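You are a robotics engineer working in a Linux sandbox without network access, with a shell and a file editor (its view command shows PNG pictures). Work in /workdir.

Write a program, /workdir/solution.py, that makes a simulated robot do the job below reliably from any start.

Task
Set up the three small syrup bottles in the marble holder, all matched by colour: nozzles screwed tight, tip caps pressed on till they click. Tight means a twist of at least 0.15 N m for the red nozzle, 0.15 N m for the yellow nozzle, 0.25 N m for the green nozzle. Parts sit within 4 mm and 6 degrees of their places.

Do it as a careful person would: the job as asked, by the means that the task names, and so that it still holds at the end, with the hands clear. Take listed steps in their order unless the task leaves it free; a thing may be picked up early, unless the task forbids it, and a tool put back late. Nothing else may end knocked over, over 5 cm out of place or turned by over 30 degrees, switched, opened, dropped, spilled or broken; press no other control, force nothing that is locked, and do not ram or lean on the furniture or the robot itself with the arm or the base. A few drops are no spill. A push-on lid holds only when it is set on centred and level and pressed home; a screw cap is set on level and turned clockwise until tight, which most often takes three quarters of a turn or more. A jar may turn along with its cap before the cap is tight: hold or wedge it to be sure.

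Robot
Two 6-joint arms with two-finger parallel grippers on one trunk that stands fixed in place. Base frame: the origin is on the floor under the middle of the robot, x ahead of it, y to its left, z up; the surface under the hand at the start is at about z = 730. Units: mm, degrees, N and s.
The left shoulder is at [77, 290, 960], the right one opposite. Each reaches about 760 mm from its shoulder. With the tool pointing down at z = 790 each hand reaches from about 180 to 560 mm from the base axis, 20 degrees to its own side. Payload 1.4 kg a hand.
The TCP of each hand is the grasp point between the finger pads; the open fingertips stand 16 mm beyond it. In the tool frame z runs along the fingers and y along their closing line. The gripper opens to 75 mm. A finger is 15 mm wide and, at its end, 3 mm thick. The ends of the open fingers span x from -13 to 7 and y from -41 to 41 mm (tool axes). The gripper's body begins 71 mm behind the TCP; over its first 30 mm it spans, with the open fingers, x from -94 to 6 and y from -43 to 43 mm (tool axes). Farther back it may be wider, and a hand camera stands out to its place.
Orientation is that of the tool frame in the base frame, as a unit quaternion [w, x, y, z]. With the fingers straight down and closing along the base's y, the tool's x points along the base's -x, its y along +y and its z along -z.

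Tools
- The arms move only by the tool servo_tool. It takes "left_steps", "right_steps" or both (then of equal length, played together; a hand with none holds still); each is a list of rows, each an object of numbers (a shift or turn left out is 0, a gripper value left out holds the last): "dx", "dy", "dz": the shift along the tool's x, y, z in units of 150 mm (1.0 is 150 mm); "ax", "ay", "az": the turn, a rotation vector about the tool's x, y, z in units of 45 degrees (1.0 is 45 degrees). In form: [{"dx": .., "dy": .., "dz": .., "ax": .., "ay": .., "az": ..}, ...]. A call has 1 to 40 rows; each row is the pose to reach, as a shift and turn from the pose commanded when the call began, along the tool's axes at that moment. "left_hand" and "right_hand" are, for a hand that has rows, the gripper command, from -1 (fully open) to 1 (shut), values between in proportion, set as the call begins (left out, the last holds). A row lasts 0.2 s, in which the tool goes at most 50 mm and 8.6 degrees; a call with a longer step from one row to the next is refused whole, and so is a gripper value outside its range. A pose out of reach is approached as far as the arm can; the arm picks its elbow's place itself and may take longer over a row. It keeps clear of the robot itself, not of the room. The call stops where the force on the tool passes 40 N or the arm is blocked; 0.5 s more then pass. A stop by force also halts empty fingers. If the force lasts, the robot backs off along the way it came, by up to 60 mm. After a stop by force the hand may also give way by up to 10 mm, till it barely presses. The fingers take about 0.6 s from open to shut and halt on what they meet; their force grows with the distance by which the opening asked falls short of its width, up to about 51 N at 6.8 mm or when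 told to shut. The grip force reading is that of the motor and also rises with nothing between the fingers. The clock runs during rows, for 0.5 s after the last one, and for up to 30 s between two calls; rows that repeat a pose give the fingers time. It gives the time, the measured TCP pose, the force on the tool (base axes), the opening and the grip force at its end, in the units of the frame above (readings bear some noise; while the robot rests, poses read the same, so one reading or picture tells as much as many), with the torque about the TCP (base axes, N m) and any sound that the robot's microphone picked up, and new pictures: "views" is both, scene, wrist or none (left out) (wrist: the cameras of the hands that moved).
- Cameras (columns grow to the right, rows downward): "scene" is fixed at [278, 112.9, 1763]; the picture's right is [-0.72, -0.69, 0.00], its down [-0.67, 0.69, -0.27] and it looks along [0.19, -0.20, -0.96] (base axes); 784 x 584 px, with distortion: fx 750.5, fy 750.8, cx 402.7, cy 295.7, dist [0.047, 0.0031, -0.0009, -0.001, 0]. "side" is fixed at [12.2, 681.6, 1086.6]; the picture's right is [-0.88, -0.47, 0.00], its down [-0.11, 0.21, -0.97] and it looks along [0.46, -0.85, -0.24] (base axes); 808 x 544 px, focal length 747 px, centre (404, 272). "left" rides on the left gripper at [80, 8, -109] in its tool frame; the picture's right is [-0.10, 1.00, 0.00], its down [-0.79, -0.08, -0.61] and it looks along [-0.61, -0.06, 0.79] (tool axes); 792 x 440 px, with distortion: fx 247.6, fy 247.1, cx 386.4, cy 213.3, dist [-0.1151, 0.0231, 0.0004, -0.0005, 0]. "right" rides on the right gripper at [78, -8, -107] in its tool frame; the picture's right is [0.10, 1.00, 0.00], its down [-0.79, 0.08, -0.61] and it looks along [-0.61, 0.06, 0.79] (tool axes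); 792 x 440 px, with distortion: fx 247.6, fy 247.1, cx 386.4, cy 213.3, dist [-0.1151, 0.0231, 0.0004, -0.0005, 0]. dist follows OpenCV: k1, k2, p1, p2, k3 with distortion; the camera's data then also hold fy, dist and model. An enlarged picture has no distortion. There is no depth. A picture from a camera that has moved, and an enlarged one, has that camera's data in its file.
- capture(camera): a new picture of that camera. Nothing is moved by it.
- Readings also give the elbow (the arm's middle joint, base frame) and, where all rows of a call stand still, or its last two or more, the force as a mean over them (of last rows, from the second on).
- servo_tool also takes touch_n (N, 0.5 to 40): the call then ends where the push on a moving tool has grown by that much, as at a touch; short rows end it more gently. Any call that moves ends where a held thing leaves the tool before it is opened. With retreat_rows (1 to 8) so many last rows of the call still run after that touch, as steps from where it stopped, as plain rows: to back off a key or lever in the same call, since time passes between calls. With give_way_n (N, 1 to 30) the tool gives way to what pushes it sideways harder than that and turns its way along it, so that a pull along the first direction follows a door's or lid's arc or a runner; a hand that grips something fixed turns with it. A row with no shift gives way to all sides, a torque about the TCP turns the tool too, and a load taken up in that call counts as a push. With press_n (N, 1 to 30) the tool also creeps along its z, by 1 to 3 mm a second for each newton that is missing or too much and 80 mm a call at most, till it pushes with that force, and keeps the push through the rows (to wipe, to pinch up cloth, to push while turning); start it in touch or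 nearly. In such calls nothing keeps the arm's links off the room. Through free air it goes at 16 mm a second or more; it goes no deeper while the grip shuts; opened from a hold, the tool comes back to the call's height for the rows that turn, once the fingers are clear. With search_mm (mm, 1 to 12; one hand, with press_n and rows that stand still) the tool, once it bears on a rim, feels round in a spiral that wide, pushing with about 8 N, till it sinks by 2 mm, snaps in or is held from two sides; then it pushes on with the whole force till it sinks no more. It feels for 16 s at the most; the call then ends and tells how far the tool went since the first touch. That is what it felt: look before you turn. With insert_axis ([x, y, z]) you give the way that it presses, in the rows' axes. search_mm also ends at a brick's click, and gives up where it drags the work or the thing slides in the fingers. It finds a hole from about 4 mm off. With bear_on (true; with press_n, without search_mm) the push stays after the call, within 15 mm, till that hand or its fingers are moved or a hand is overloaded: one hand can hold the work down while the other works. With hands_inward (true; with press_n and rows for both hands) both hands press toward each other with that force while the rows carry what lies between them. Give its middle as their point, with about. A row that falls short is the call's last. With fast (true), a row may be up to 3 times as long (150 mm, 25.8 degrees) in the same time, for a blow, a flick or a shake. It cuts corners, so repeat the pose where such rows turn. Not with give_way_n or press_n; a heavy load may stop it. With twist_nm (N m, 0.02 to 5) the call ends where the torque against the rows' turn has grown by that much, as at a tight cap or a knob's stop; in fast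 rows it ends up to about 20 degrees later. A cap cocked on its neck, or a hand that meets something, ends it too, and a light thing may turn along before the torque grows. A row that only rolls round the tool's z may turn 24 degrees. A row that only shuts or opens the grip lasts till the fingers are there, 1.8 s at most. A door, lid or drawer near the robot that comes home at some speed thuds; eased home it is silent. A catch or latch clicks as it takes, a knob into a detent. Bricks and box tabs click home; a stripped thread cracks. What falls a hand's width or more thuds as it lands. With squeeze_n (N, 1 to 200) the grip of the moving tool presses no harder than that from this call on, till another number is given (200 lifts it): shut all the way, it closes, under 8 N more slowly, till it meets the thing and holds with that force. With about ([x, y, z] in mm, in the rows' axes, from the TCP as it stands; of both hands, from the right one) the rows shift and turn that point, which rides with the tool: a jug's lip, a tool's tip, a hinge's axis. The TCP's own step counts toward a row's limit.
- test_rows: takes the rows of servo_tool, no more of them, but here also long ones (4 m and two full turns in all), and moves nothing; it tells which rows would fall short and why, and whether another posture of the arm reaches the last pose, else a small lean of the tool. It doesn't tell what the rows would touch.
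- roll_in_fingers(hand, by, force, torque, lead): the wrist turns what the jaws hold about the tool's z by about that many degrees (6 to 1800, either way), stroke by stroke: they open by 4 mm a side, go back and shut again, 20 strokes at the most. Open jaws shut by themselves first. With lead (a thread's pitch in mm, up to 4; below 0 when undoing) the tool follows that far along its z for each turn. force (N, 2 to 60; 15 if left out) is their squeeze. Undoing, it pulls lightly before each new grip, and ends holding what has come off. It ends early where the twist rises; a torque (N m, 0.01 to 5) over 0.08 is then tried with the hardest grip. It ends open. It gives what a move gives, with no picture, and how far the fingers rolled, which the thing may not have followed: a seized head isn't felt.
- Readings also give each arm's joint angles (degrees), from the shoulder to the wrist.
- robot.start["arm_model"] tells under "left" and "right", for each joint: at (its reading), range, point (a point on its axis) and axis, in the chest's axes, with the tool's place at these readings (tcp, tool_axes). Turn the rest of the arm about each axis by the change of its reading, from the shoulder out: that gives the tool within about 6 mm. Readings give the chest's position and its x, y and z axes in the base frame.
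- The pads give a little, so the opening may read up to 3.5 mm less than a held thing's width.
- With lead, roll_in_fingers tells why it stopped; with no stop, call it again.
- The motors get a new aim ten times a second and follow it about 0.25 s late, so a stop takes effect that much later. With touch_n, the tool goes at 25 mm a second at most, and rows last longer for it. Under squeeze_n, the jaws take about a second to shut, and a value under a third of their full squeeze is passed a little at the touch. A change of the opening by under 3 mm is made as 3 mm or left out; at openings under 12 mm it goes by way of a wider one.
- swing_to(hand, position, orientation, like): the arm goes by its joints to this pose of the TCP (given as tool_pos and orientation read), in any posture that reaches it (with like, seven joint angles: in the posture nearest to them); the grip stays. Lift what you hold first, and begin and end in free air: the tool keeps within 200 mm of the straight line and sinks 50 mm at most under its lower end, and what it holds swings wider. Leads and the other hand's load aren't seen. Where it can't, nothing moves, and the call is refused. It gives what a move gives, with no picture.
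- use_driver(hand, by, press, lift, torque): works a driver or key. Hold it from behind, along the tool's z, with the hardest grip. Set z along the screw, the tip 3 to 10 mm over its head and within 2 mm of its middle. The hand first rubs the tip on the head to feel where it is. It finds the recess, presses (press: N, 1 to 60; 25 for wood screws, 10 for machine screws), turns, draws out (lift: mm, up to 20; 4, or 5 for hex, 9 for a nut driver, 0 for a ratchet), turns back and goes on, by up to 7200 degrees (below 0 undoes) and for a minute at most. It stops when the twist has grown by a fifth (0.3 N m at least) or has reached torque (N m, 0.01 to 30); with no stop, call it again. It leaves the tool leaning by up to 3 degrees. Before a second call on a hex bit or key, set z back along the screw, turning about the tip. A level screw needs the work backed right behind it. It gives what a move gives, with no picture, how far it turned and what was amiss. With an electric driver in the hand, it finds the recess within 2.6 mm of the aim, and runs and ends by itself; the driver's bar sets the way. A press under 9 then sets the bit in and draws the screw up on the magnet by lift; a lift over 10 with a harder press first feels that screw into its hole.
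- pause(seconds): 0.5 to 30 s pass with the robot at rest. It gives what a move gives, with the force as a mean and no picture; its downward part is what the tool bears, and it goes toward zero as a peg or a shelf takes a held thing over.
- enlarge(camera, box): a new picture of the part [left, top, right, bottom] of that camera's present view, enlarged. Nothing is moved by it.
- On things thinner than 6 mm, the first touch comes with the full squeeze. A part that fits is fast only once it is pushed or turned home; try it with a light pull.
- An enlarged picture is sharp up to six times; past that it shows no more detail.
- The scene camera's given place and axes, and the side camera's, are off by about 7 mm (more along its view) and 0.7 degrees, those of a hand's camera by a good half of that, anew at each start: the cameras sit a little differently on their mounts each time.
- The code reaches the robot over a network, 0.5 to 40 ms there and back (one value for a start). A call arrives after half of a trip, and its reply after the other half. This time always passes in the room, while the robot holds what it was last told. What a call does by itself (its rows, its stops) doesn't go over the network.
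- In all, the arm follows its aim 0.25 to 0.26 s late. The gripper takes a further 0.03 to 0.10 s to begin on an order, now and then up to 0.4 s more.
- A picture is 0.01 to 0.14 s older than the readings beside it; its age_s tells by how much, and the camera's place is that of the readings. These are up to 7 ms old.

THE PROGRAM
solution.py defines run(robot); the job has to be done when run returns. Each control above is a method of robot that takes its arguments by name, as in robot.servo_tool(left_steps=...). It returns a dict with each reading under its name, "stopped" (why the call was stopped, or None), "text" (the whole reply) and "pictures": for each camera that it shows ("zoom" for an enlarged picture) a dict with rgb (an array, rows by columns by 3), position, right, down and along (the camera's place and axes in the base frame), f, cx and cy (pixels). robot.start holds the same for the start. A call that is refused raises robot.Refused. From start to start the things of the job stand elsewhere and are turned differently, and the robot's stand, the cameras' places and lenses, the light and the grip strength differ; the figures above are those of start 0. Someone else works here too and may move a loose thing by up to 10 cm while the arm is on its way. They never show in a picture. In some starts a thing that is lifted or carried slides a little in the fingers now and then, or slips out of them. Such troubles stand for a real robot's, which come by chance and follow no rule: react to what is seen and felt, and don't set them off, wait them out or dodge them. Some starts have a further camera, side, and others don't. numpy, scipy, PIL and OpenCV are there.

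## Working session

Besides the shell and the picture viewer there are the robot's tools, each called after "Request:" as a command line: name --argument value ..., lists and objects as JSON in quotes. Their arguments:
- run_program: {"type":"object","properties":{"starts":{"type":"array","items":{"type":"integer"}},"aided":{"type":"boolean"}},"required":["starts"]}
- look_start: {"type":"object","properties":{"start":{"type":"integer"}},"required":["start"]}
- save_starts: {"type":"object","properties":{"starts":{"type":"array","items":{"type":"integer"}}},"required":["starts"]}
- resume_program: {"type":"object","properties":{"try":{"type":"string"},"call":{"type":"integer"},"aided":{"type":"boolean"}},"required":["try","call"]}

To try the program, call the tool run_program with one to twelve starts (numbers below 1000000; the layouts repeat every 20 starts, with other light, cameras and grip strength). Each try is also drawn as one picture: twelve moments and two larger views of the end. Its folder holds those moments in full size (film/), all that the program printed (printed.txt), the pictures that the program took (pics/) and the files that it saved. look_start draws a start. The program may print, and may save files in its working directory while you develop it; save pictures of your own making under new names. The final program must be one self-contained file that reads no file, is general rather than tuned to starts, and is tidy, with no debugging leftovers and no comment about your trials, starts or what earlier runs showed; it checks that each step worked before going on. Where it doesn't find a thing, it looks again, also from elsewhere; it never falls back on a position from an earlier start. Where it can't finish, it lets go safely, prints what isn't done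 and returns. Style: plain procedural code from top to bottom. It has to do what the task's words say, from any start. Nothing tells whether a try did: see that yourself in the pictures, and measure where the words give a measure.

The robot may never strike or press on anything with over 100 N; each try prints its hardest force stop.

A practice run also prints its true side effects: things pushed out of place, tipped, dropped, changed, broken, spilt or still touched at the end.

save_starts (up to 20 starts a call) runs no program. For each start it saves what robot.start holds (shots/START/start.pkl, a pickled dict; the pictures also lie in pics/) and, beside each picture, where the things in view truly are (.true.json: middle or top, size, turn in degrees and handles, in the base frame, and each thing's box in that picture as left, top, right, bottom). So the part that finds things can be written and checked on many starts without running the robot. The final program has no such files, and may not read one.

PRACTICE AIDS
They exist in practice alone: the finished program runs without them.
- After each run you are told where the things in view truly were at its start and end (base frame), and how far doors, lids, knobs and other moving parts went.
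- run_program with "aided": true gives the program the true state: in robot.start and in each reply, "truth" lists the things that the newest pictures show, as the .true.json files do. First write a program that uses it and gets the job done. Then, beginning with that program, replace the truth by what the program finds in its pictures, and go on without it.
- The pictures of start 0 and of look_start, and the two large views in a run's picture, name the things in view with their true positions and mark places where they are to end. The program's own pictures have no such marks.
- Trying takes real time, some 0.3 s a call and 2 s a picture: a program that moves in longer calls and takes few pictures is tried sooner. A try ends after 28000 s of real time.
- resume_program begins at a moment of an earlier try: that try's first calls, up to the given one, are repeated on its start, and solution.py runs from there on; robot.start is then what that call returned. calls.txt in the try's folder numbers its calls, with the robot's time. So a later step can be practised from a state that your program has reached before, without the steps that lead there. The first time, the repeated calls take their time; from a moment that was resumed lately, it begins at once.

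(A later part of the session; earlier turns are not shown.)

```bash
cd /workdir; ls; ls src dev; wc -l src/*.py
```

```text
dev
pics
runs
shots
solution.py
src
start0
dev:
__pycache__
build.sh
cal0.pkl
cal1.pkl
cal12.pkl
cal13.pkl
cal17.pkl
cal18.pkl
cal2.pkl
cal3.pkl
cal4.pkl
cal5.pkl
cal6.pkl
cal7.pkl
cams.pkl
cams2.pkl
core.py
d8.py
exp.py
lib.py
o1.txt
o2.txt
scenes0.png
scenes1.png
scenes2.png
scenes3.png
scenes4.png
summ.py
t1.py
t10.py
t11.py
t12.py
t13.py
t14.py
t15.py
t16.py
t17.py
t18.py
t19.py
t2.py
t20.py
t3.py
t4.py
t5.py
t6.py
t7.py
t8.py
t9.py
v.png
v2.png
vis.py
w0.pkl
w1.pkl
w12.pkl
w13.pkl
w17.pkl
w18.pkl
w2.pkl
w3.pkl
w4.pkl
w5.pkl
w6.pkl
w7.pkl
x.py

src:
a_kin.py
b_vis.py
c_move.py
d_plan.py
  158 src/a_kin.py
  593 src/b_vis.py
  116 src/c_move.py
  169 src/d_plan.py
 1036 total
```

```bash
cd /workdir; cat src/a_kin.py; cat src/c_move.py
```

```text
"""Set up the syrup set: nozzles screwed on, tip caps clicked on, bottles in their wells.

The hands lie several degrees from where they are read, so both arms are first calibrated
from their own pictures of the parts. Each bottle is then stood on a free spot, gets its
nozzle and its tip cap there, and goes into the well that bears its colour.
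Units are mm and radians; a pose is a 4x4 matrix in the base frame.
"""
from functools import cache
from itertools import product, takewhile
from types import SimpleNamespace as Record

import cv2
import numpy as np

DEG = np.pi / 180
TABLE = 730.0
EX, EY, UP = np.eye(3)
HANDS = ("left", "right")
SIDE = {"left": -1, "right": 1}
COLOURS = ("red", "yellow", "green")
PARTS = [("holder", None)] + list(product(("nozzle", "bottle", "cap"), COLOURS))

world = Record()


class Trouble(Exception):
    """A step that did not work out; the text says what is wrong."""


# ---------------------------------------------------------------- poses

def turn(vector):
    return cv2.Rodrigues(np.asarray(vector, float))[0]


def turn_vector(R):
    v = np.array([R[2, 1] - R[1, 2], R[0, 2] - R[2, 0], R[1, 0] - R[0, 1]]) / 2
    sine, cosine = np.linalg.norm(v), (np.trace(R) - 1) / 2
    if cosine < -0.99:
        return cv2.Rodrigues(np.ascontiguousarray(R))[0].ravel()
    return v * np.arctan2(sine, cosine) / max(sine, 1e-12)


def pose(R=np.eye(3), p=(0, 0, 0)):
    T = np.eye(4)
    T[:3, :3], T[:3, 3] = R, p
    return T


def spin(vector):
    return pose(turn(vector))


def shift(x, y, z):
    return pose(p=(x, y, z))


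def inverse(T):
    return pose(T[:3, :3].T, -T[:3, :3].T @ T[:3, 3])


def apply(T, points):
    return np.asarray(points) @ T[:3, :3].T + T[:3, 3]


def nudged(T, step):
    """T shifted by step[:3] and turned about its own origin by step[3:]."""
    return pose(turn(step[3:]) @ T[:3, :3], T[:3, 3] + step[:3])


def step_between(A, B):
    return np.r_[B[:3, 3] - A[:3, 3], turn_vector(B[:3, :3] @ A[:3, :3].T)]


def length(v):
    return float(np.linalg.norm(v))


# ---------------------------------------------------------------- arms

UPPER_ARM, FOREARM, FOREARM_RISE, WRIST = 264.0, 245.0, 60.0, 74.0
WRIST_TO_TCP = np.array([44.0, 0.0, 166.3])
LIMITS = DEG * np.array([[-100, 100], [-60, 118], [24, 165], [-88, 88], [15, 165], [-118, 118]])
SAG = 0.006 * DEG
# An arm's calibration: joint offsets, shift and lean of its foot, shift and turn of its camera.
CALIBRATION_SD = np.r_[DEG * np.array([0.6, 0.6, 0.6, 3.5, 2.5, 3.5]), 12, 8, 5,
                       DEG * np.array([0.3, 1.0, 0.2]), 5, 3, 6, DEG * np.full(3, 0.4)]


def foot(hand):
    return np.array([60.0, -300.0 * SIDE[hand], 960.1])


def links(hand, q):
    """The TCP's pose and the places of elbow and wrist joints at joint angles q."""
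    s, fore = SIDE[hand], q[1] + q[2]
    out = np.array([np.cos(q[0]), s * np.sin(q[0]), 0])
    along = [out * np.sin(a) + UP * np.cos(a) for a in (q[1], fore, fore - np.pi / 2, fore + q[3])]
    elbow = foot(hand) + 20 * out + UPPER_ARM * along[0]
    pitch = elbow + FOREARM * along[1] + FOREARM_RISE * along[2]
    wrist = pitch + WRIST * along[3]
    R = (turn(UP * s * q[0]) @ turn(EY * (fore + q[3]))
         @ turn(EX * s * (q[4] - np.pi / 2)) @ turn(UP * s * q[5]))
    return pose(R, wrist + R @ WRIST_TO_TCP), elbow, pitch, wrist


def solve_arm(hand, T):
    """Joint angles that give the pose T; the elbow is left straight where it is too far."""
    s = SIDE[hand]
    w = T[:3, 3] - T[:3, :3] @ WRIST_TO_TCP - foot(hand)
    heading = np.arctan2(w[1], w[0])
    M = turn(-UP * heading) @ T[:3, :3]
    pitch = np.arctan2(M[0, 2], M[2, 2]) % (2 * np.pi)
    u, v = np.hypot(w[0], w[1]) - 20 - WRIST * np.sin(pitch), w[2] - WRIST * np.cos(pitch)
    lower = np.hypot(FOREARM, FOREARM_RISE)
    cosine = (u * u + v * v - UPPER_ARM ** 2 - lower ** 2) / (2 * UPPER_ARM * lower)
    bend = np.arccos(min(max(cosine, -1), 1))
    shoulder = np.arctan2(u, v) - np.arctan2(lower * np.sin(bend), UPPER_ARM + lower * np.cos(bend))
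    elbow = bend + np.arctan2(FOREARM_RISE, FOREARM)
    return np.array([s * heading, shoulder, elbow, pitch - shoulder - elbow,
                     np.pi / 2 - s * np.arcsin(min(max(M[1, 2], -1), 1)),
                     s * np.arctan2(M[1, 0], M[1, 1])])


def joint_errors(hand, q, calibration):
    """What the joints truly stand beyond their readings: offsets, and the hand's sag."""
    pitch, roll, yaw = q[1] + q[2] + q[3], q[4] - np.pi / 2, 56.0
    sag = [0, 0, 0, np.sin(pitch) * (WRIST + yaw * np.cos(roll)), np.cos(pitch) * yaw * np.sin(roll), 0]
    return calibration[:6] + SAG * np.array(sag)


def foot_error(hand, calibration):
    return nudged(shift(*foot(hand)), calibration[6:12]) @ shift(*-foot(hand))


def true_tool(hand, q, calibration=None):
    c = world.calibration[hand] if calibration is None else calibration
    return foot_error(hand, c) @ links(hand, q + joint_errors(hand, q, c))[0]


def true_mount(hand, calibration=None):
    c = world.calibration[hand] if calibration is None else calibration
    return nudged(world.mount[hand], c[12:])


def joints_for(hand, T):
    """The joint readings at which the tool truly stands at T."""
    c = world.calibration[hand]
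    q = solve_arm(hand, inverse(foot_error(hand, c)) @ T)
    return q - joint_errors(hand, q - c[:6], c)


def joint_room(hand, q):
    """How far the nearest joint is from its limit, by reading and in truth."""
    both = np.array([q, q + world.calibration[hand][:6]])
    return min((both - LIMITS[:, 0]).min(), (LIMITS[:, 1] - both).min())


# ---------------------------------------------------------------- talking to the robot

ROW_KEYS = ("dx", "dy", "dz", "ax", "ay", "az")


def order(control, **arguments):
    reply = getattr(world.robot, control)(**arguments)
    world.now.update(reply)
    return reply


def read_pose(hand):
    w, *v = world.now[hand + "_orientation"]
    R = turn(2 * np.arctan2(length(v), w) * np.array(v) / max(length(v), 1e-9))
    return pose(R, world.now[hand + "_tool_pos"])


def joints(hand):
    return solve_arm(hand, read_pose(hand))


def tool(hand):
    """Where a hand's TCP truly is."""
    return true_tool(hand, joints(hand))


def gap_of(hand):
    return world.now[hand + "_finger_gap"]


def line(A, B, stride=35.0, swing=7 * DEG, about=(0, 0, 0)):
    """Poses from A to B between which the tool's point about goes straight."""
    pivot = shift(*about)
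    step = step_between(A @ pivot, B @ pivot)
    reach = length(step[:3]) + length(step[3:]) * length(about)
    n = int(np.ceil(max(reach / stride, length(step[3:]) / swing, 1)))
    return [nudged(A @ pivot, step * k / n) @ inverse(pivot) for k in range(1, n + 1)]


def joint_line(hand, q):
    start = joints(hand)
    n = int(np.ceil(max(abs(q - start).max() / (4 * DEG), abs(q - start).sum() / (8 * DEG), 1)))
    return [true_tool(hand, start + (q - start) * k / n) for k in range(1, n + 1)]


def send(hand, aims, **options):
    """Commands these poses, as the motors read them, and tells why the hand was stopped, if it was."""
    rows = []
    for aim in aims:
        rows += line(rows[-1] if rows else world.aim[hand], aim, 48, 8.4 * DEG)
    while rows:
        back = inverse(world.aim[hand])
        steps = [step_between(np.eye(4), back @ row) for row in rows[:40]]
        steps = list(takewhile(lambda step: length(step[3:]) < 160 * DEG, steps))
        listed = [dict(zip(ROW_KEYS, map(float, np.r_[step[:3] / 150, step[3:] / (45 * DEG)]))) for step in steps]
        stopped = order("servo_tool", **{hand + "_steps": listed}, **options)["stopped"]
        world.aim[hand], rows = read_pose(hand) if stopped else rows[len(steps) - 1], rows[len(steps):]
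        if stopped:
            return stopped
    return None


def bear(hand, poses, **options):
    """Takes a hand through true poses, keeping up whatever push it already exerts."""
    lead = step_between(read_pose(hand), world.aim[hand])
    return send(hand, [nudged(links(hand, joints_for(hand, T))[0], lead) for T in poses], **options)


def follow(hand, poses, **options):
    """Takes a hand that presses on nothing through true poses."""
    world.aim[hand] = read_pose(hand)
    return bear(hand, poses, **options)


def relax(hand):
    """Takes back the push of a hand, which would otherwise dart ahead when it lets go."""
    send(hand, [read_pose(hand)])


def move(hand, T, stride=20):
    if follow(hand, line(tool(hand), T, stride)):
        raise Trouble(f"the {hand} hand was stopped: {world.now['stopped']}")


def settle(hand, T, tolerance=1.0, tries=4):
    """Moves to T, corrects what the soft joints leave over, and gives the distance that remains."""
    for attempt in range(tries + 1):
        error = step_between(tool(hand), T)
        if attempt == tries or length(error[:3]) < tolerance and length(error[3:]) < 0.8 * DEG:
            return length(error[:3])
        move(hand, T)


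def set_gap(hand, gap, squeeze=200):
    order("servo_tool", squeeze_n=squeeze, **{hand + "_steps": [{}], hand + "_hand": 1 - 2 * gap / 75})
    return gap_of(hand)


def take_look(hand):
    return make_look(hand, order("capture", camera=hand)["pictures"][hand])


def zoom_on(hand, points):
    """An enlarged look of a hand's camera that takes in these points, or None if it can't."""
    lens = world.lens[hand]
    seen = apply(inverse(tool(hand) @ true_mount(hand)), points)
    seen = seen[(seen[:, 2] > 20) & (np.hypot(*flat(seen).T) < 1.8)]
    if len(seen) == 0:
        return None
    pixels, size = to_pixels(lens, flat(seen)), np.array(lens.rgb.shape[1::-1])
    half = size / 2 * np.clip(((np.ptp(pixels, axis=0) + 16) / size).max(), 1 / 6, 0.8)
    middle = np.clip((pixels.min(0) + pixels.max(0)) / 2, half, size - half)
    corners = [int(v) for v in np.r_[middle - half + 0.5, middle + half]]
    return make_look(hand, order("enlarge", camera=hand, box=corners)["pictures"]["zoom"])
```

```bash
cd /workdir; cat src/b_vis.py
```

```text
# ---------------------------------------------------------------- shapes

# Convex pieces of the round parts as (radius, height) profiles; a cap's hole is at its low end.
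PROFILES = {
    "nozzle": [[(19.7, 0), (19.7, 14.2), (18.6, 15.3)], [(8.3, 15.3), (7.0, 25.6)],
               [(3.3, 25.6), (2.2, 38.6)]],
    "cap": [[(7.0, -10), (7.0, 9.6), (6.6, 10)]],
    "bottle": [[(23.5, 0), (23.5, 96), (16.0, 107)], [(16.0, 107), (16.0, 120)]],
}
# The same parts roughly, as cylinders (radius, bottom, top).
CYLINDERS = {"nozzle": [(19.7, 0, 15.3), (8.0, 15.3, 25.6), (3.3, 25.6, 38.6)], "cap": [(7, -10, 10)],
             "bottle": [(23.5, 0, 102), (16, 102, 120)]}
LABEL = [(23.65, 34.8), (23.65, 65.0)]
HOLDER_HALF, HOLDER_HEIGHT, HOLDER_RIM = (115.0, 38.0), 36.0, 34.0
WELL_RADIUS, WELLS = 24.3, {"red": -74.0, "yellow": 0.0, "green": 74.0}
# Straight stretches of a finger's outline, as (x, distance out from the pad, z), and their outer side.
FINGER_LINES = [((7.5, 2.9, 10.4), (7.5, 6.3, -8.6), (0, 1, 0)), ((7.5, 9.55, -19.6), (7.5, 15.85, -34.6), (0, 1, 0)),
                ((3.5, 0, 13.85), (-2.5, 0, 13.85), (0, 0, 1)), ((-6.7, 0, 11.1), (-15, 0, 1.9), (-1, 0, 1))]
# Convex pieces of a finger, as (x, thickness, z).
FINGER_PIECES = [[(7, 2.5, 15.5), (-5, 2.5, 15.5), (7, 7, -12), (-27, 7, -12)],
                 [(7, 7, -12), (-27, 7, -12), (7, 23, -48), (-60, 20, -38), (7, 25, -70),
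                  (-60, 25, -70)],
                 [(-60, 20, -38), (-94, 23, -52), (-94, 23, -62), (-60, 25, -70)]]
ANGLES = np.arange(48) * np.pi / 24


def circle(radius, z, angles):
    """Points of a level circle, their tangents and their outward directions."""
    c, s = np.cos(angles), np.sin(angles)
    out = np.array([c, s, 0 * c]).T
    return radius * out + z * UP, np.array([-s, c, 0 * c]).T, out


def segment(a, b, outward, spacing):
    a, b = np.array(a, float), np.array(b, float)
    n = int(length(b - a) / spacing)
    return (a + (b - a) * (np.arange(n)[:, None] + 0.5) / max(n, 1),
            np.tile((b - a) / length(b - a), (n, 1)), np.tile(outward, (n, 1)))


def joined(parts):
    return [np.vstack(column) for column in zip(*parts)]


def revolved(profile):
    return np.vstack([circle(r, z, ANGLES[::2])[0] for r, z in profile])


def box(xs, ys, zs):
    return np.array(list(product(xs, ys, zs)), float)


SOLIDS = {kind: [revolved(profile) for profile in PROFILES[kind]] for kind in PROFILES}
SYRUP = revolved([(23.5, 0), (23.5, 65.0)])
SOLIDS["holder"] = [box(*[(-half, half) for half in HOLDER_HALF], (0, HOLDER_HEIGHT))]


@cache
def finger_solids(gap):
    pieces = [np.array([(x, s * (gap / 2 + k * w), z) for x, w, z in piece for k in (0, 1)])
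              for s in (-1, 1) for piece in FINGER_PIECES]
    return pieces + [box((-94, 7), (-45, 45), (-57, -90))]


def flat(points):
    """Points in a camera's frame, projected onto its plane at unit distance."""
    return points[..., :2] / np.maximum(points[..., 2:], 1.0)


def within(corners, xy, margin=0.0):
    hull = cv2.convexHull(np.float32(corners))[:, 0].astype(float)
    edge = np.roll(hull, -1, 0) - hull
    normal = np.c_[edge[:, 1], -edge[:, 0]] / (np.hypot(*edge.T)[:, None] + 1e-12)
    return (xy @ normal.T - (hull * normal).sum(1)).max(-1) < margin


def is_hidden(pieces, xy, margin):
    hidden = np.zeros(len(xy), bool)
    for piece in pieces if len(xy) else ():
        corners = flat(piece)
        if (corners.min(0) - margin < xy.max(0)).all() and (corners.max(0) + margin > xy.min(0)).all():
            hidden |= within(corners, xy, margin)
    return hidden


def silhouette(profile, eye, band=False):
    """The outline of a round piece seen from eye; of a band, that of its outer face."""
    distance, heading = np.hypot(eye[0], eye[1]), np.arctan2(eye[1], eye[0])
    corners = np.array([(0, profile[0][1])] + profile + [(0, profile[-1][1])], float)
    run = np.diff(corners, axis=0)
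    normal = np.c_[run[:, 1], -run[:, 0]] / np.hypot(*run.T)[:, None]
    facing = (normal[:, :1] * (distance * np.cos(ANGLES) - corners[:-1, :1])
              + normal[:, 1:] * (eye[2] - corners[:-1, 1:]) > 0)
    parts = []
    for k in range(1, len(corners) - 1):
        keep = facing[1] if band else facing[k - 1] != facing[k]
        keep = keep & (np.arange(len(ANGLES)) % max(1, int(10 / corners[k, 0])) == 0)
        points, tangents, out = circle(*corners[k], ANGLES[keep] + heading)
        mean = normal[k - 1] + normal[k]
        parts.append((points, tangents, UP * mean[1] + out * mean[0] * (not band)))
    for k in range(1, len(corners) - 2):
        cosine = (corners[k, 0] - normal[k, 1] * (eye[2] - corners[k, 1]) / normal[k, 0]) / distance
        for sign in (-1, 1) if abs(cosine) < 1 else ():
            out = turn(UP * (heading + sign * np.arccos(cosine))) @ EX
            ends = [r * out + z * UP for r, z in corners[k:k + 2]]
            parts.append(segment(*ends, normal[k, 0] * out + normal[k, 1] * UP, 2.0))
    return joined(parts)


def contour(thing, seen_as):
    """Points, tangents and outward directions of the edges that a thing shows to a camera."""
    eye = inverse(seen_as)[:3, 3]
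    if thing.kind == "fingers":
        half = EY * thing.look.gap / 2
        return joined([segment((a + half) * m, (b + half) * m, out * m, 1.0) for a, b, out in FINGER_LINES
                       for m in np.array([[1, 1, 1], [1, -1, 1]])])
    if thing.kind == "holder":
        x, y = HOLDER_HALF
        parts = [segment((8 - x, s * y, HOLDER_RIM), (x - 8, s * y, HOLDER_RIM), s * EY, 8) for s in (-1, 1)]
        parts += [segment((s * x, 8 - y, HOLDER_RIM), (s * x, y - 8, HOLDER_RIM), s * EX, 6) for s in (-1, 1)]
        points, tangents, out = circle(WELL_RADIUS, HOLDER_RIM, ANGLES[::2])
        return joined(parts + [(points + EX * at, tangents, -out) for at in WELLS.values()])
    if thing.kind == "bottle":
        return silhouette(LABEL, eye, band=True)
    parts = []
    for k, profile in enumerate(PROFILES[thing.kind]):
        part = silhouette(profile, eye)
        others = [apply(seen_as, solid) for j, solid in enumerate(SOLIDS[thing.kind]) if j != k]
        keep = ~is_hidden(others, flat(apply(seen_as, part[0])), 0.8 / length(eye))
        parts.append([column[keep] for column in part])
    return joined(parts)


# ---------------------------------------------------------------- pictures

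HUES = {"red": (1, 0), "green": (-1, 0), "yellow": (0, -1)}
EDGE_INSET = 0.2
# How far a part may be from where it is thought to be, along and about its own axes.
STANDING_SD = np.array([40, 40, 0.3, 0.002, 0.002, 1e-4])
LYING_SD = np.array([0.3, 40, 40, 1.0, 0.002, 1e-4])
HOLDER_SD = np.array([40, 40, 0.3, 0.002, 0.002, 1.0])
HELD_SD = np.array([2.0, 0.3, 2.0, 0.005, 0.1, 1e-4])
HAND_SD = np.r_[np.full(3, 0.7), np.full(3, 0.12 * DEG)]


def given_pose(picture):
    u, _, v = np.linalg.svd(np.array([picture["right"], picture["down"], picture["along"]]).T)
    return pose(u @ v, picture["position"])


def make_look(hand, picture):
    """A picture of a hand's camera, in colours relative to the table's wood, and where it was taken."""
    look = Record(hand=hand, gap=gap_of(hand), slack=np.zeros(6),
                  q=solve_arm(hand, given_pose(picture) @ inverse(world.mount[hand])),
                  f=np.array([picture["f"], picture.get("fy", picture["f"])]),
                  centre=np.array([picture["cx"], picture["cy"]]) - 0.5,
                  distortion=picture.get("dist", np.zeros(5)),
                  rgb=cv2.GaussianBlur(picture["rgb"].astype(np.float32), (0, 0), 0.7))
    place_camera(look)
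    if hand not in world.wood:
        pixels, inside = locate(look, box(np.arange(330, 600, 6), np.arange(-220, 220, 6), [TABLE]))
        world.wood[hand] = np.median(sample(look.rgb, pixels[inside]), 0)
    look.rgb /= world.wood[hand]
    return look


def place_camera(look):
    look.tool = nudged(true_tool(look.hand, look.q), look.slack)
    look.eye = look.tool @ true_mount(look.hand)
    look.view = inverse(look.eye)
    return look.eye


def to_pixels(look, xy):
    k1, k2, p1, p2, k3 = look.distortion
    x, y = xy[..., 0], xy[..., 1]
    r2 = x * x + y * y
    gain = 1 + r2 * (k1 + r2 * (k2 + r2 * k3))
    return look.centre + look.f * np.stack([x * gain + 2 * p1 * x * y + p2 * (r2 + 2 * x * x),
                                            y * gain + p1 * (r2 + 2 * y * y) + 2 * p2 * x * y], -1)


def in_frame(look, pixels):
    return ((pixels > 0) & (pixels < np.array(look.rgb.shape[1::-1]) - 1)).all(-1)


def locate(look, points):
    """The pixels of points in the base frame, and which of them lie in the picture."""
    seen = apply(look.view, points)
    pixels = to_pixels(look, flat(seen))
    return pixels, in_frame(look, pixels) & (seen[..., 2] > 20)


def rays_through(look, pixels):
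    xy = (pixels - look.centre) / look.f
    for _ in range(10):
        xy = xy + (pixels - to_pixels(look, xy)) / look.f
    return np.c_[xy, np.ones(len(xy))]


def ground_points(eye, rays, height):
    """Where a camera's rays come down to a height above the table."""
    rays = rays @ eye[:3, :3].T
    return eye[:2, 3] + rays[:, :2] * (TABLE + height - eye[2, 3]) / np.minimum(rays[:, 2:], -1e-3)


def sample(image, pixels):
    grid = np.clip(pixels, -1e4, 1e4).astype(np.float32)
    if grid.size == 0:
        return np.zeros(grid.shape[:-1] + image.shape[2:], np.float32)
    if grid.ndim == 2:
        return sample(image, grid[None])[0]
    return cv2.remap(image, grid, None, cv2.INTER_LINEAR, borderMode=cv2.BORDER_REPLICATE)


def chroma(rgb):
    """How much redder and how much bluer than the table's wood, whatever the brightness."""
    logs = np.log(rgb + 0.07)
    return np.stack([logs[..., 0] - logs[..., 1], logs[..., 2] - logs[..., 1]], -1)


def is_coloured(rgb, colour):
    red, blue = np.moveaxis(chroma(rgb), -1, 0)
    if colour == "red":
        return (red > 0.25) & (blue > -0.3)
    if colour == "green":
        return (red < -0.36) & (blue < -0.35 * red)
    return (blue < -0.24) & (abs(red) < 0.12 - 0.3 * blue)


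def is_wood(rgb):
    red, blue = np.moveaxis(chroma(rgb), -1, 0)
    return (abs(red) < 0.13) & (abs(blue + 0.6 * red) < 0.13) & (rgb[..., 1] > 0.4)


def likeness(rgb, thing):
    """A measure that falls where a line across a thing's edge leaves the thing."""
    if thing.kind == "fingers":
        return -0.5 * np.log(rgb[..., :2].mean(-1) + 0.07)
    if thing.kind == "holder":
        return np.log(rgb[..., 2] + 0.07)
    strength = np.tanh(chroma(rgb) @ HUES[thing.colour] / 1.2)
    return strength - (thing.kind == "bottle") * 0.3 * np.log(rgb.mean(-1) + 0.07) * (strength > 0.15)


def new_thing(kind, colour, at, hand=None, sd=None):
    """A part; its pose is in the base frame, or in the tool frame of the hand that holds it."""
    if sd is None:
        sd = HOLDER_SD if kind == "holder" else STANDING_SD if abs(at[2, 2]) > 0.7 else LYING_SD
    return Record(kind=kind, colour=colour, at=at, hand=hand, sd=sd, fit=0.0)


def name_of(thing):
    return thing.kind if thing.colour is None else f"{thing.colour} {thing.kind}"


def place_of(thing, looks=()):
    """A thing's pose in the base frame."""
    if thing.hand is None:
        return thing.at
    own = [look.tool for look in looks if look.hand == thing.hand]
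    return (own[0] if own else tool(thing.hand)) @ thing.at


def distance_to(thing, points):
    """How far points in the base frame lie outside a thing."""
    local = apply(inverse(place_of(thing)), points)
    if thing.kind == "holder":
        excess = [abs(local - UP * HOLDER_HEIGHT / 2) - (*HOLDER_HALF, HOLDER_HEIGHT / 2)]
    else:
        radius = np.hypot(local[..., 0], local[..., 1])
        excess = [np.stack([radius - r, abs(local[..., 2] - (low + high) / 2) - (high - low) / 2], -1)
                  for r, low, high in CYLINDERS[thing.kind]]
    return np.min([np.linalg.norm(np.maximum(e, 0), axis=-1) + np.minimum(e.max(-1), 0) for e in excess], 0)


def blockers(look, thing, looks=()):
    """The corners, in a camera's frame, of the pieces that may hide a thing from it."""
    if thing.kind == "fingers":
        return []
    T = place_of(thing, looks)
    bodies = [(look.tool, finger_solids(round(look.gap)))]
    if thing.hand not in (None, look.hand):
        bodies.append((T @ inverse(thing.at), finger_solids(round(gap_of(thing.hand)))))
    for other in world.things.values():
        at = place_of(other, looks)
        if name_of(other) != name_of(thing) and length((at - look.eye)[:3, 3]) < length((T - look.eye)[:3, 3]):
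            bodies.append((at, SOLIDS[other.kind]))
    pieces = [apply(look.view @ at, solid) for at, solids in bodies for solid in solids]
    return [piece for piece in pieces if piece[:, 2].min() > 5]


def find_edges(look, thing, seen_as, reach, pieces):
    """Looks for a thing's edges up to reach (mm) to either side of where they are expected."""
    points, tangents, outward = contour(thing, seen_as)
    R, f = seen_as[:3, :3], look.f[0]
    seen = apply(seen_as, points)
    xy = flat(seen)
    along = flat(seen + 0.01 * tangents @ R.T) - xy
    normal = np.c_[along[:, 1], -along[:, 0]] / (np.hypot(*along.T)[:, None] + 1e-15)
    normal *= np.sign(((flat(seen + 0.01 * outward @ R.T) - xy) * normal).sum(1))[:, None]
    scale = f / max(length(seen_as[:3, 3]), 60)
    span = max(reach * scale, 2.5)
    step = max(0.6, span / 14)
    width = max(2, round(max(2.0, 0.45 * scale) / step))
    half = int(span / step) + width + 1
    offsets = np.arange(-half, half + 1) * step / f
    pixels = to_pixels(look, xy[:, None] + offsets[:, None] * normal[:, None])
    shown = (seen[:, 2] > 25) & (np.hypot(*xy.T) < 1.9) & in_frame(look, pixels).all(1)
    shown &= ~is_hidden(pieces, xy, 0.02)
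    points, xy, normal, rgb = points[shown], xy[shown], normal[shown], sample(look.rgb, pixels[shown])
    rows, spots = np.arange(len(xy)), np.arange(width + 1, 2 * half - width)
    sums = np.c_[np.zeros(len(xy)), np.cumsum(likeness(rgb, thing), 1)]
    inner = (sums[:, spots] - sums[:, spots - width]) / width
    drop = inner - (sums[:, spots + width + 1] - sums[:, spots + 1]) / width
    best = (drop * (1 - 0.4 * ((spots - half) * step / span) ** 2)).argmax(1)
    found = (drop[rows, best] > 0.07) & (best > 0) & (best < len(spots) - 1)
    if thing.kind != "holder":
        found &= inner[rows, best] > 0.12
    across = rgb[rows[:, None], spots[best][:, None] + np.arange(-width - 1, width + 2)]
    contrast = across[:, :1] - across[:, -1:]
    share = ((across - across[:, -1:]) * contrast).sum(2) / ((contrast ** 2).sum(2) + 1e-9)
    edge = offsets[spots[best]] + ((np.clip(share, 0, 1).sum(1) - width - 1.5) * step + EDGE_INSET) / f
    return Record(points=points[found], normal=normal[found], shown=len(xy), scale=scale,
                  level=((xy * normal).sum(1) + edge)[found])


def adjust(looks, things, reaches, loose=(), hands=()):
    """Fits the things' poses, the places of the loose looks and the hands' calibrations to edges.

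    Each thing's fit becomes the share of its edges in view that lie where they should.
    """
    starts = [thing.at for thing in things]
    priors = [CALIBRATION_SD] * len(hands) + [HAND_SD] * len(loose) + [thing.sd for thing in things]
    sd, cuts = np.concatenate(priors), np.cumsum([len(prior) for prior in priors])[:-1]
    x = np.concatenate([world.calibration[hand] for hand in hands] + [look.slack for look in loose]
                       + [np.zeros(6)] * len(things))

    def poses(values):
        parts = np.split(values.copy(), cuts)
        world.calibration.update(zip(hands, parts))
        for look, slack in zip(loose, parts[len(hands):]):
            look.slack = slack
            place_camera(look)
        for thing, start, step in zip(things, starts, parts[-len(things):]):
            thing.at = start @ nudged(np.eye(4), step)
        return np.array([look.eye for look in looks] + [place_of(thing, looks) for thing in things])

    back = np.linalg.inv(poses(x))
    moves = np.array([(poses(x + step) @ back - np.eye(4)) / step.sum() for step in np.diag(sd * 1e-5)])
    slopes = moves[:, :, (0, 1, 2, 2, 0, 1), (3, 3, 3, 1, 2, 0)].transpose(1, 2, 0)
    for reach in reaches:
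        bodies, pairs = poses(x), []
        for (i, look), (j, thing) in product(enumerate(looks), enumerate(things, len(looks))):
            if thing.kind != "fingers" or thing.look is look:
                pairs.append((i, j, find_edges(look, thing, look.view @ bodies[j], reach,
                                               blockers(look, thing, looks))))
        for _ in range(3):
            bodies = poses(x)
            weight, pull = np.diag(sd ** -2), -x / sd ** 2
            for i, j, edges in pairs:
                points, look = apply(bodies[j], edges.points), looks[i]
                seen = apply(look.view, points)
                edges.miss = ((flat(seen) * edges.normal).sum(1) - edges.level) * look.f[0]
                slope = np.c_[edges.normal, -(edges.normal * flat(seen)).sum(1)] / seen[:, 2:]
                slope = look.f[0] * slope @ look.view[:3, :3]
                jacobian, chain = np.c_[slope, np.cross(points, slope)], slopes[j] - slopes[i]
                spread = max(0.35, reach * edges.scale / 6)
                trust = 0.3 * min(1, edges.scale) / (spread ** 2 + edges.miss ** 2)
                weight += chain.T @ (jacobian.T * trust @ jacobian) @ chain
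                pull -= chain.T @ (jacobian.T @ (trust * edges.miss))
            x = x + np.linalg.solve(weight, pull)
    poses(x)
    for j, thing in enumerate(things, len(looks)):
        own = [edges for _, k, edges in pairs if k == j]
        hits = sum((abs(edges.miss) < 0.55 + 0.25 * edges.scale).sum() for edges in own)
        thing.fit = hits / max(sum(edges.shown for edges in own), 20)
        thing.edges = own


# ---------------------------------------------------------------- finding the parts

# The height of a part's patch of colour, and the least and the greatest area of it.
PATCHES = {"bottle": (42, 250, 9000), "nozzle": (9, 600, 3200), "cap": (7, 70, 750)}
CHART_X, CHART_Y = np.arange(120, 900, 5.0), np.arange(-650, 650, 5.0)


def colour_patches(look, colour, wood_share=0.15):
    """The rays round each patch of a colour that has at least this share of wood about it."""
    mask = cv2.morphologyEx(np.uint8(is_coloured(look.rgb, colour)), cv2.MORPH_CLOSE, np.ones((3, 3)))
    patches = []
    for outline in cv2.findContours(mask, cv2.RETR_EXTERNAL, cv2.CHAIN_APPROX_NONE)[0]:
        out = outline[:, 0] - outline[:, 0].mean(0)
        around = outline[:, 0] + out * (0.2 + 3 / (np.hypot(*out.T)[:, None] + 1e-6))
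        if len(outline) >= 10 and is_wood(sample(look.rgb, around)).mean() >= wood_share:
            patches.append(rays_through(look, cv2.convexHull(outline)[:, 0]))
    return patches


def likely_places(look, patches, kind):
    """The middles of the patches that have about the size of a part and lie on the bench."""
    height, least, most = PATCHES[kind]
    moments = [cv2.moments(np.float32(ground_points(look.eye, rays, height))) for rays in patches]
    places = [np.array([m["m10"], m["m01"]]) / m["m00"] for m in moments if least < m["m00"] < most]
    return [p for p in places if 130 < p[0] < 830 and abs(p[1]) < 580]


def agree_roughly(looks):
    """Finds calibrations under which the patches of colour fall together on the table."""
    spots = []
    for (i, look), (c, colour) in product(enumerate(looks), enumerate(COLOURS)):
        patches = colour_patches(look, colour, 0.55)
        for k, kind in enumerate(("cap", "nozzle")):
            for x, y in likely_places(look, patches, kind):
                spots.append((i, 2 * c + k, *apply(look.view, (x, y, TABLE + 8))))
    spots = np.array(spots).reshape(-1, 5)
    origin, sort = spots[:, 0], spots[:, 1]

    def gaps(hands, x):
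        """The offsets between like spots of different looks; x is in standard deviations."""
        world.calibration.update(zip(hands, x.reshape(len(hands), -1) * CALIBRATION_SD))
        own = [i for i, look in enumerate(looks) if look.hand in hands]
        points = np.vstack([ground_points(place_camera(looks[i]), spots[origin == i, 2:], 8) for i in own])
        a, b = origin[np.isin(origin, own)], sort[np.isin(origin, own)]
        first, second = np.nonzero((a[:, None] < a) & (b[:, None] == b))
        return points[first] - points[second]

    def closeness(offsets, spread):
        return np.exp(-(offsets ** 2).sum(1) / (2 * spread ** 2))

    def refine(hands, x, spreads):
        for spread in spreads:
            offsets = gaps(hands, x)
            slope = np.stack([(gaps(hands, x + step) - offsets).ravel() * 1e3 for step in np.eye(len(x)) * 1e-3])
            for _ in range(4):
                trust = slope * np.repeat(closeness(offsets, spread), 2) / spread ** 2
                step = np.linalg.solve(trust @ slope.T + np.eye(len(x)), -trust @ offsets.ravel() - x)
                x, offsets = x + step, offsets + (step @ slope).reshape(-1, 2)
        return closeness(gaps(hands, x), 6).sum() - 0.2 * x @ x, x

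    trials = np.zeros((9 ** 3, len(CALIBRATION_SD)))
    trials[:, 3:6] = box(*[np.linspace(-2.6, 2.6, 9)] * 3)
    found = []
    for hand in HANDS:
        best = sorted(trials, key=lambda x: 0.3 * x @ x - closeness(gaps([hand], x), 18).sum())[:5]
        found.append(max((refine([hand], x, (20, 12, 7)) for x in best), key=lambda result: result[0])[1])
    refine(HANDS, np.concatenate(found), (30, 18, 10, 6, 4))


def cover(look, thing):
    """How much of a thing's outline is filled with its colour, less the colour around it."""
    seen_as = look.view @ thing.at
    body = apply(seen_as, SYRUP if thing.kind == "bottle" else SOLIDS[thing.kind][0])
    if body[:, 2].min() < 25:
        return None
    corners, rim = flat(body), 3 / length(seen_as[:3, 3])
    xy = np.stack(np.meshgrid(*np.linspace(corners.min(0) - 3 * rim, corners.max(0) + 3 * rim, 20).T), -1)
    xy = xy.reshape(-1, 2)
    pixels = to_pixels(look, xy)
    shown = in_frame(look, pixels) & (np.hypot(*xy.T) < 1.9) & ~is_hidden(blockers(look, thing), xy, 0.02)
    inside, around = within(corners, xy), ~within(corners, xy, rim)
    if (shown & inside).sum() < 0.6 * inside.sum() or not (shown & around).any():
        return None
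    coloured = is_coloured(sample(look.rgb, pixels), thing.colour)
    return coloured[shown & inside].mean() - 2 * coloured[shown & around].mean()


def mean_cover(looks, thing):
    covers = [c for c in (cover(look, thing) for look in looks) if c is not None]
    return sum(max(c, 0) for c in covers) / (len(covers) + 0.3)


def resting_poses(kind, x, y):
    if kind != "cap":
        return [shift(x, y, TABLE)]
    return [shift(x, y, TABLE + 10)] + [shift(x, y, TABLE + 7) @ spin(UP * heading) @ spin(EY * np.pi / 2)
                                        for heading in ANGLES[:24:4]]


def detect(looks, kind, colour):
    """The part of this kind and colour that best explains the pictures, or None."""
    places = []
    for look in looks:
        for p in likely_places(look, colour_patches(look, colour), kind):
            if all(length(p - known) > 5 for known in places):
                places.append(p)
    guesses = [[new_thing(kind, colour, at) for at in resting_poses(kind, *p)] for p in places]
    best, best_score = None, 0.25
    for options in sorted(guesses, key=lambda options: -mean_cover(looks, options[0]))[:3]:
        for thing in options[:1] + sorted(options[1:], key=lambda option: -mean_cover(looks, option))[:2]:
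            adjust(looks, [thing], (4, 2, 1.5) if kind == "cap" else (8, 4, 2, 1.5))
            thing.score = score = thing.fit * np.sqrt(mean_cover(looks, thing))
            if score > best_score:
                best, best_score = thing, score
        if best_score > 0.6:
            break
    return best


def detect_holder(looks):
    """The holder is the best match of a pale bar with three darker wells, seen from above."""
    cell = 4.0
    grid = np.stack(np.meshgrid(np.arange(200, 850, cell), np.arange(-400, 450, cell),
                                [TABLE + HOLDER_RIM], indexing="ij"), -1)[:, :, 0]
    total, count = np.zeros(grid.shape[:2]), np.full(grid.shape[:2], 0.01)
    for look in looks:
        pixels, inside = locate(look, grid)
        pale = np.log(sample(look.rgb, pixels)[..., 2] + 0.07)
        total, count = total + np.clip(pale, -0.1, 0.6) * inside, count + inside
    paleness, best = np.float32(total / count), (0, None)
    offsets = np.stack(np.meshgrid(*[np.arange(-34, 35) * cell] * 2, indexing="ij"), -1)
    for heading in np.arange(0, 180, 4) * DEG:
        local = offsets @ turn(UP * heading)[:2, :2]
        beyond = (abs(local) - HOLDER_HALF).max(-1)
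        wells = np.min([np.hypot(local[..., 0] - x, local[..., 1]) for x in WELLS.values()], 0) < WELL_RADIUS
        top, around = (beyond < 0) & ~wells, (beyond > 2) & (beyond < 16)
        pattern = top / top.sum() - 0.5 * wells / wells.sum() - 0.5 * around / around.sum()
        match = cv2.filter2D(paleness, -1, np.float32(pattern))
        x, y, _ = grid[np.unravel_index(match.argmax(), match.shape)]
        if match.max() > best[0]:
            best = match.max(), pose(turn(UP * heading), (x, y, TABLE))
    if best[1] is None:
        return None
    holder = new_thing("holder", None, best[1])
    adjust(looks, [holder], (8, 4, 2, 2))
    return holder if holder.fit > 0.25 else None


def label_evidence(looks, holder):
    """Above zero where the holder's colour labels are on the side that its pose puts them."""
    evidence = 0.0
    for look, sign, (colour, x) in product(looks, (1, -1), WELLS.items()):
        eye = apply(inverse(holder.at), look.eye[:3, 3])
        spots = box(sign * (x + np.arange(-22, 23, 4)), [-sign * HOLDER_HALF[1]], (11, 15, 19, 23))
        slant = -sign * (eye[1] - spots[0, 1]) / length(eye - spots.mean(0))
        points = apply(holder.at, spots)
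        pixels, shown = locate(look, points)
        shown &= ~is_hidden(blockers(look, holder, looks), flat(apply(look.view, points)), 0.02)
        if slant > 0.12 and shown.any():
            coloured = is_coloured(sample(look.rgb, pixels[shown]), colour)
            evidence += sign * slant * shown.mean() * (coloured.mean() - 0.2)
    return evidence


def hole_evidence(looks, cap):
    """Above zero where a cap's hole is at the end that its pose puts it."""
    evidence, T = 0.0, place_of(cap, looks)
    for look, sign in product(looks, (1, -1)):
        eye = apply(inverse(T), look.eye[:3, 3])
        slant = (-sign * eye[2] - 10) / length(eye)
        points = apply(T, np.vstack([circle(r, -10 * sign, ANGLES[::4])[0] for r in (1.8, 5.5)]))
        pixels, shown = locate(look, points)
        shown &= ~is_hidden(blockers(look, cap, looks), flat(apply(look.view, points)), 0.0)
        hole_size = 8 * slant * look.f[0] / length(eye)
        if slant > 0.15 and hole_size > 2 and shown[:12].sum() > 5 and shown[12:].sum() > 3:
            light = np.log(sample(look.rgb, pixels).max(1) + 0.05)
            darker = np.median(light[12:][shown[12:]]) - np.median(light[:12][shown[:12]])
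            evidence += sign * min(hole_size / 8, 2) ** 2 * np.clip(darker / 0.12 - 1, -1, 1)
    return evidence


def make_sense_of(sights, finger_looks):
    """Calibrates both arms from the pictures, and finds all the parts in them."""
    world.things = {}
    agree_roughly(sights)
    fingers = [new_thing("fingers", None, np.eye(4), look.hand, np.full(6, 1e-4)) for look in finger_looks]
    for thing, look in zip(fingers, finger_looks):
        thing.look = look
    for wanted, reaches in ((PARTS[:4], (8, 5, 3, 2, 1.5)), (PARTS, (3, 1.5)), (PARTS, (1.5,))):
        for kind, colour in wanted:
            if (kind, colour) not in world.things or world.things[kind, colour].fit < 0.6:
                thing = detect_holder(sights) if kind == "holder" else detect(sights, kind, colour)
                if thing:
                    world.things[kind, colour] = thing
        adjust(sights + finger_looks, list(world.things.values()) + fingers, reaches,
               sights + finger_looks, HANDS)


def chart_table(sights):
    """Guesses the height of all that is no part of the job from where the table isn't bare."""
    spots = np.stack(np.meshgrid(CHART_X, CHART_Y, [TABLE], indexing="ij"), -1)[:, :, 0]
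    bare = np.zeros(spots.shape[:2], bool)
    for look in sights:
        mat = (chroma(look.rgb)[..., 0] < -0.18) & (look.rgb[..., 1] > 0.6)
        pixels, inside = locate(look, spots)
        bare |= inside & (sample(cv2.erode(np.float32(is_wood(look.rgb) | mat), np.ones((3, 3))), pixels) > 0.9)
    bare = cv2.medianBlur(np.uint8(bare), 5) > 0
    for thing in world.things.values():
        bare |= distance_to(thing, spots) < 22
    inset = 5 * cv2.distanceTransform(np.uint8(~bare), cv2.DIST_L2, 3)
    world.chart = np.minimum(3 * inset + 30 * ~bare, np.where(CHART_X < 540, 110, 330)[:, None])
```

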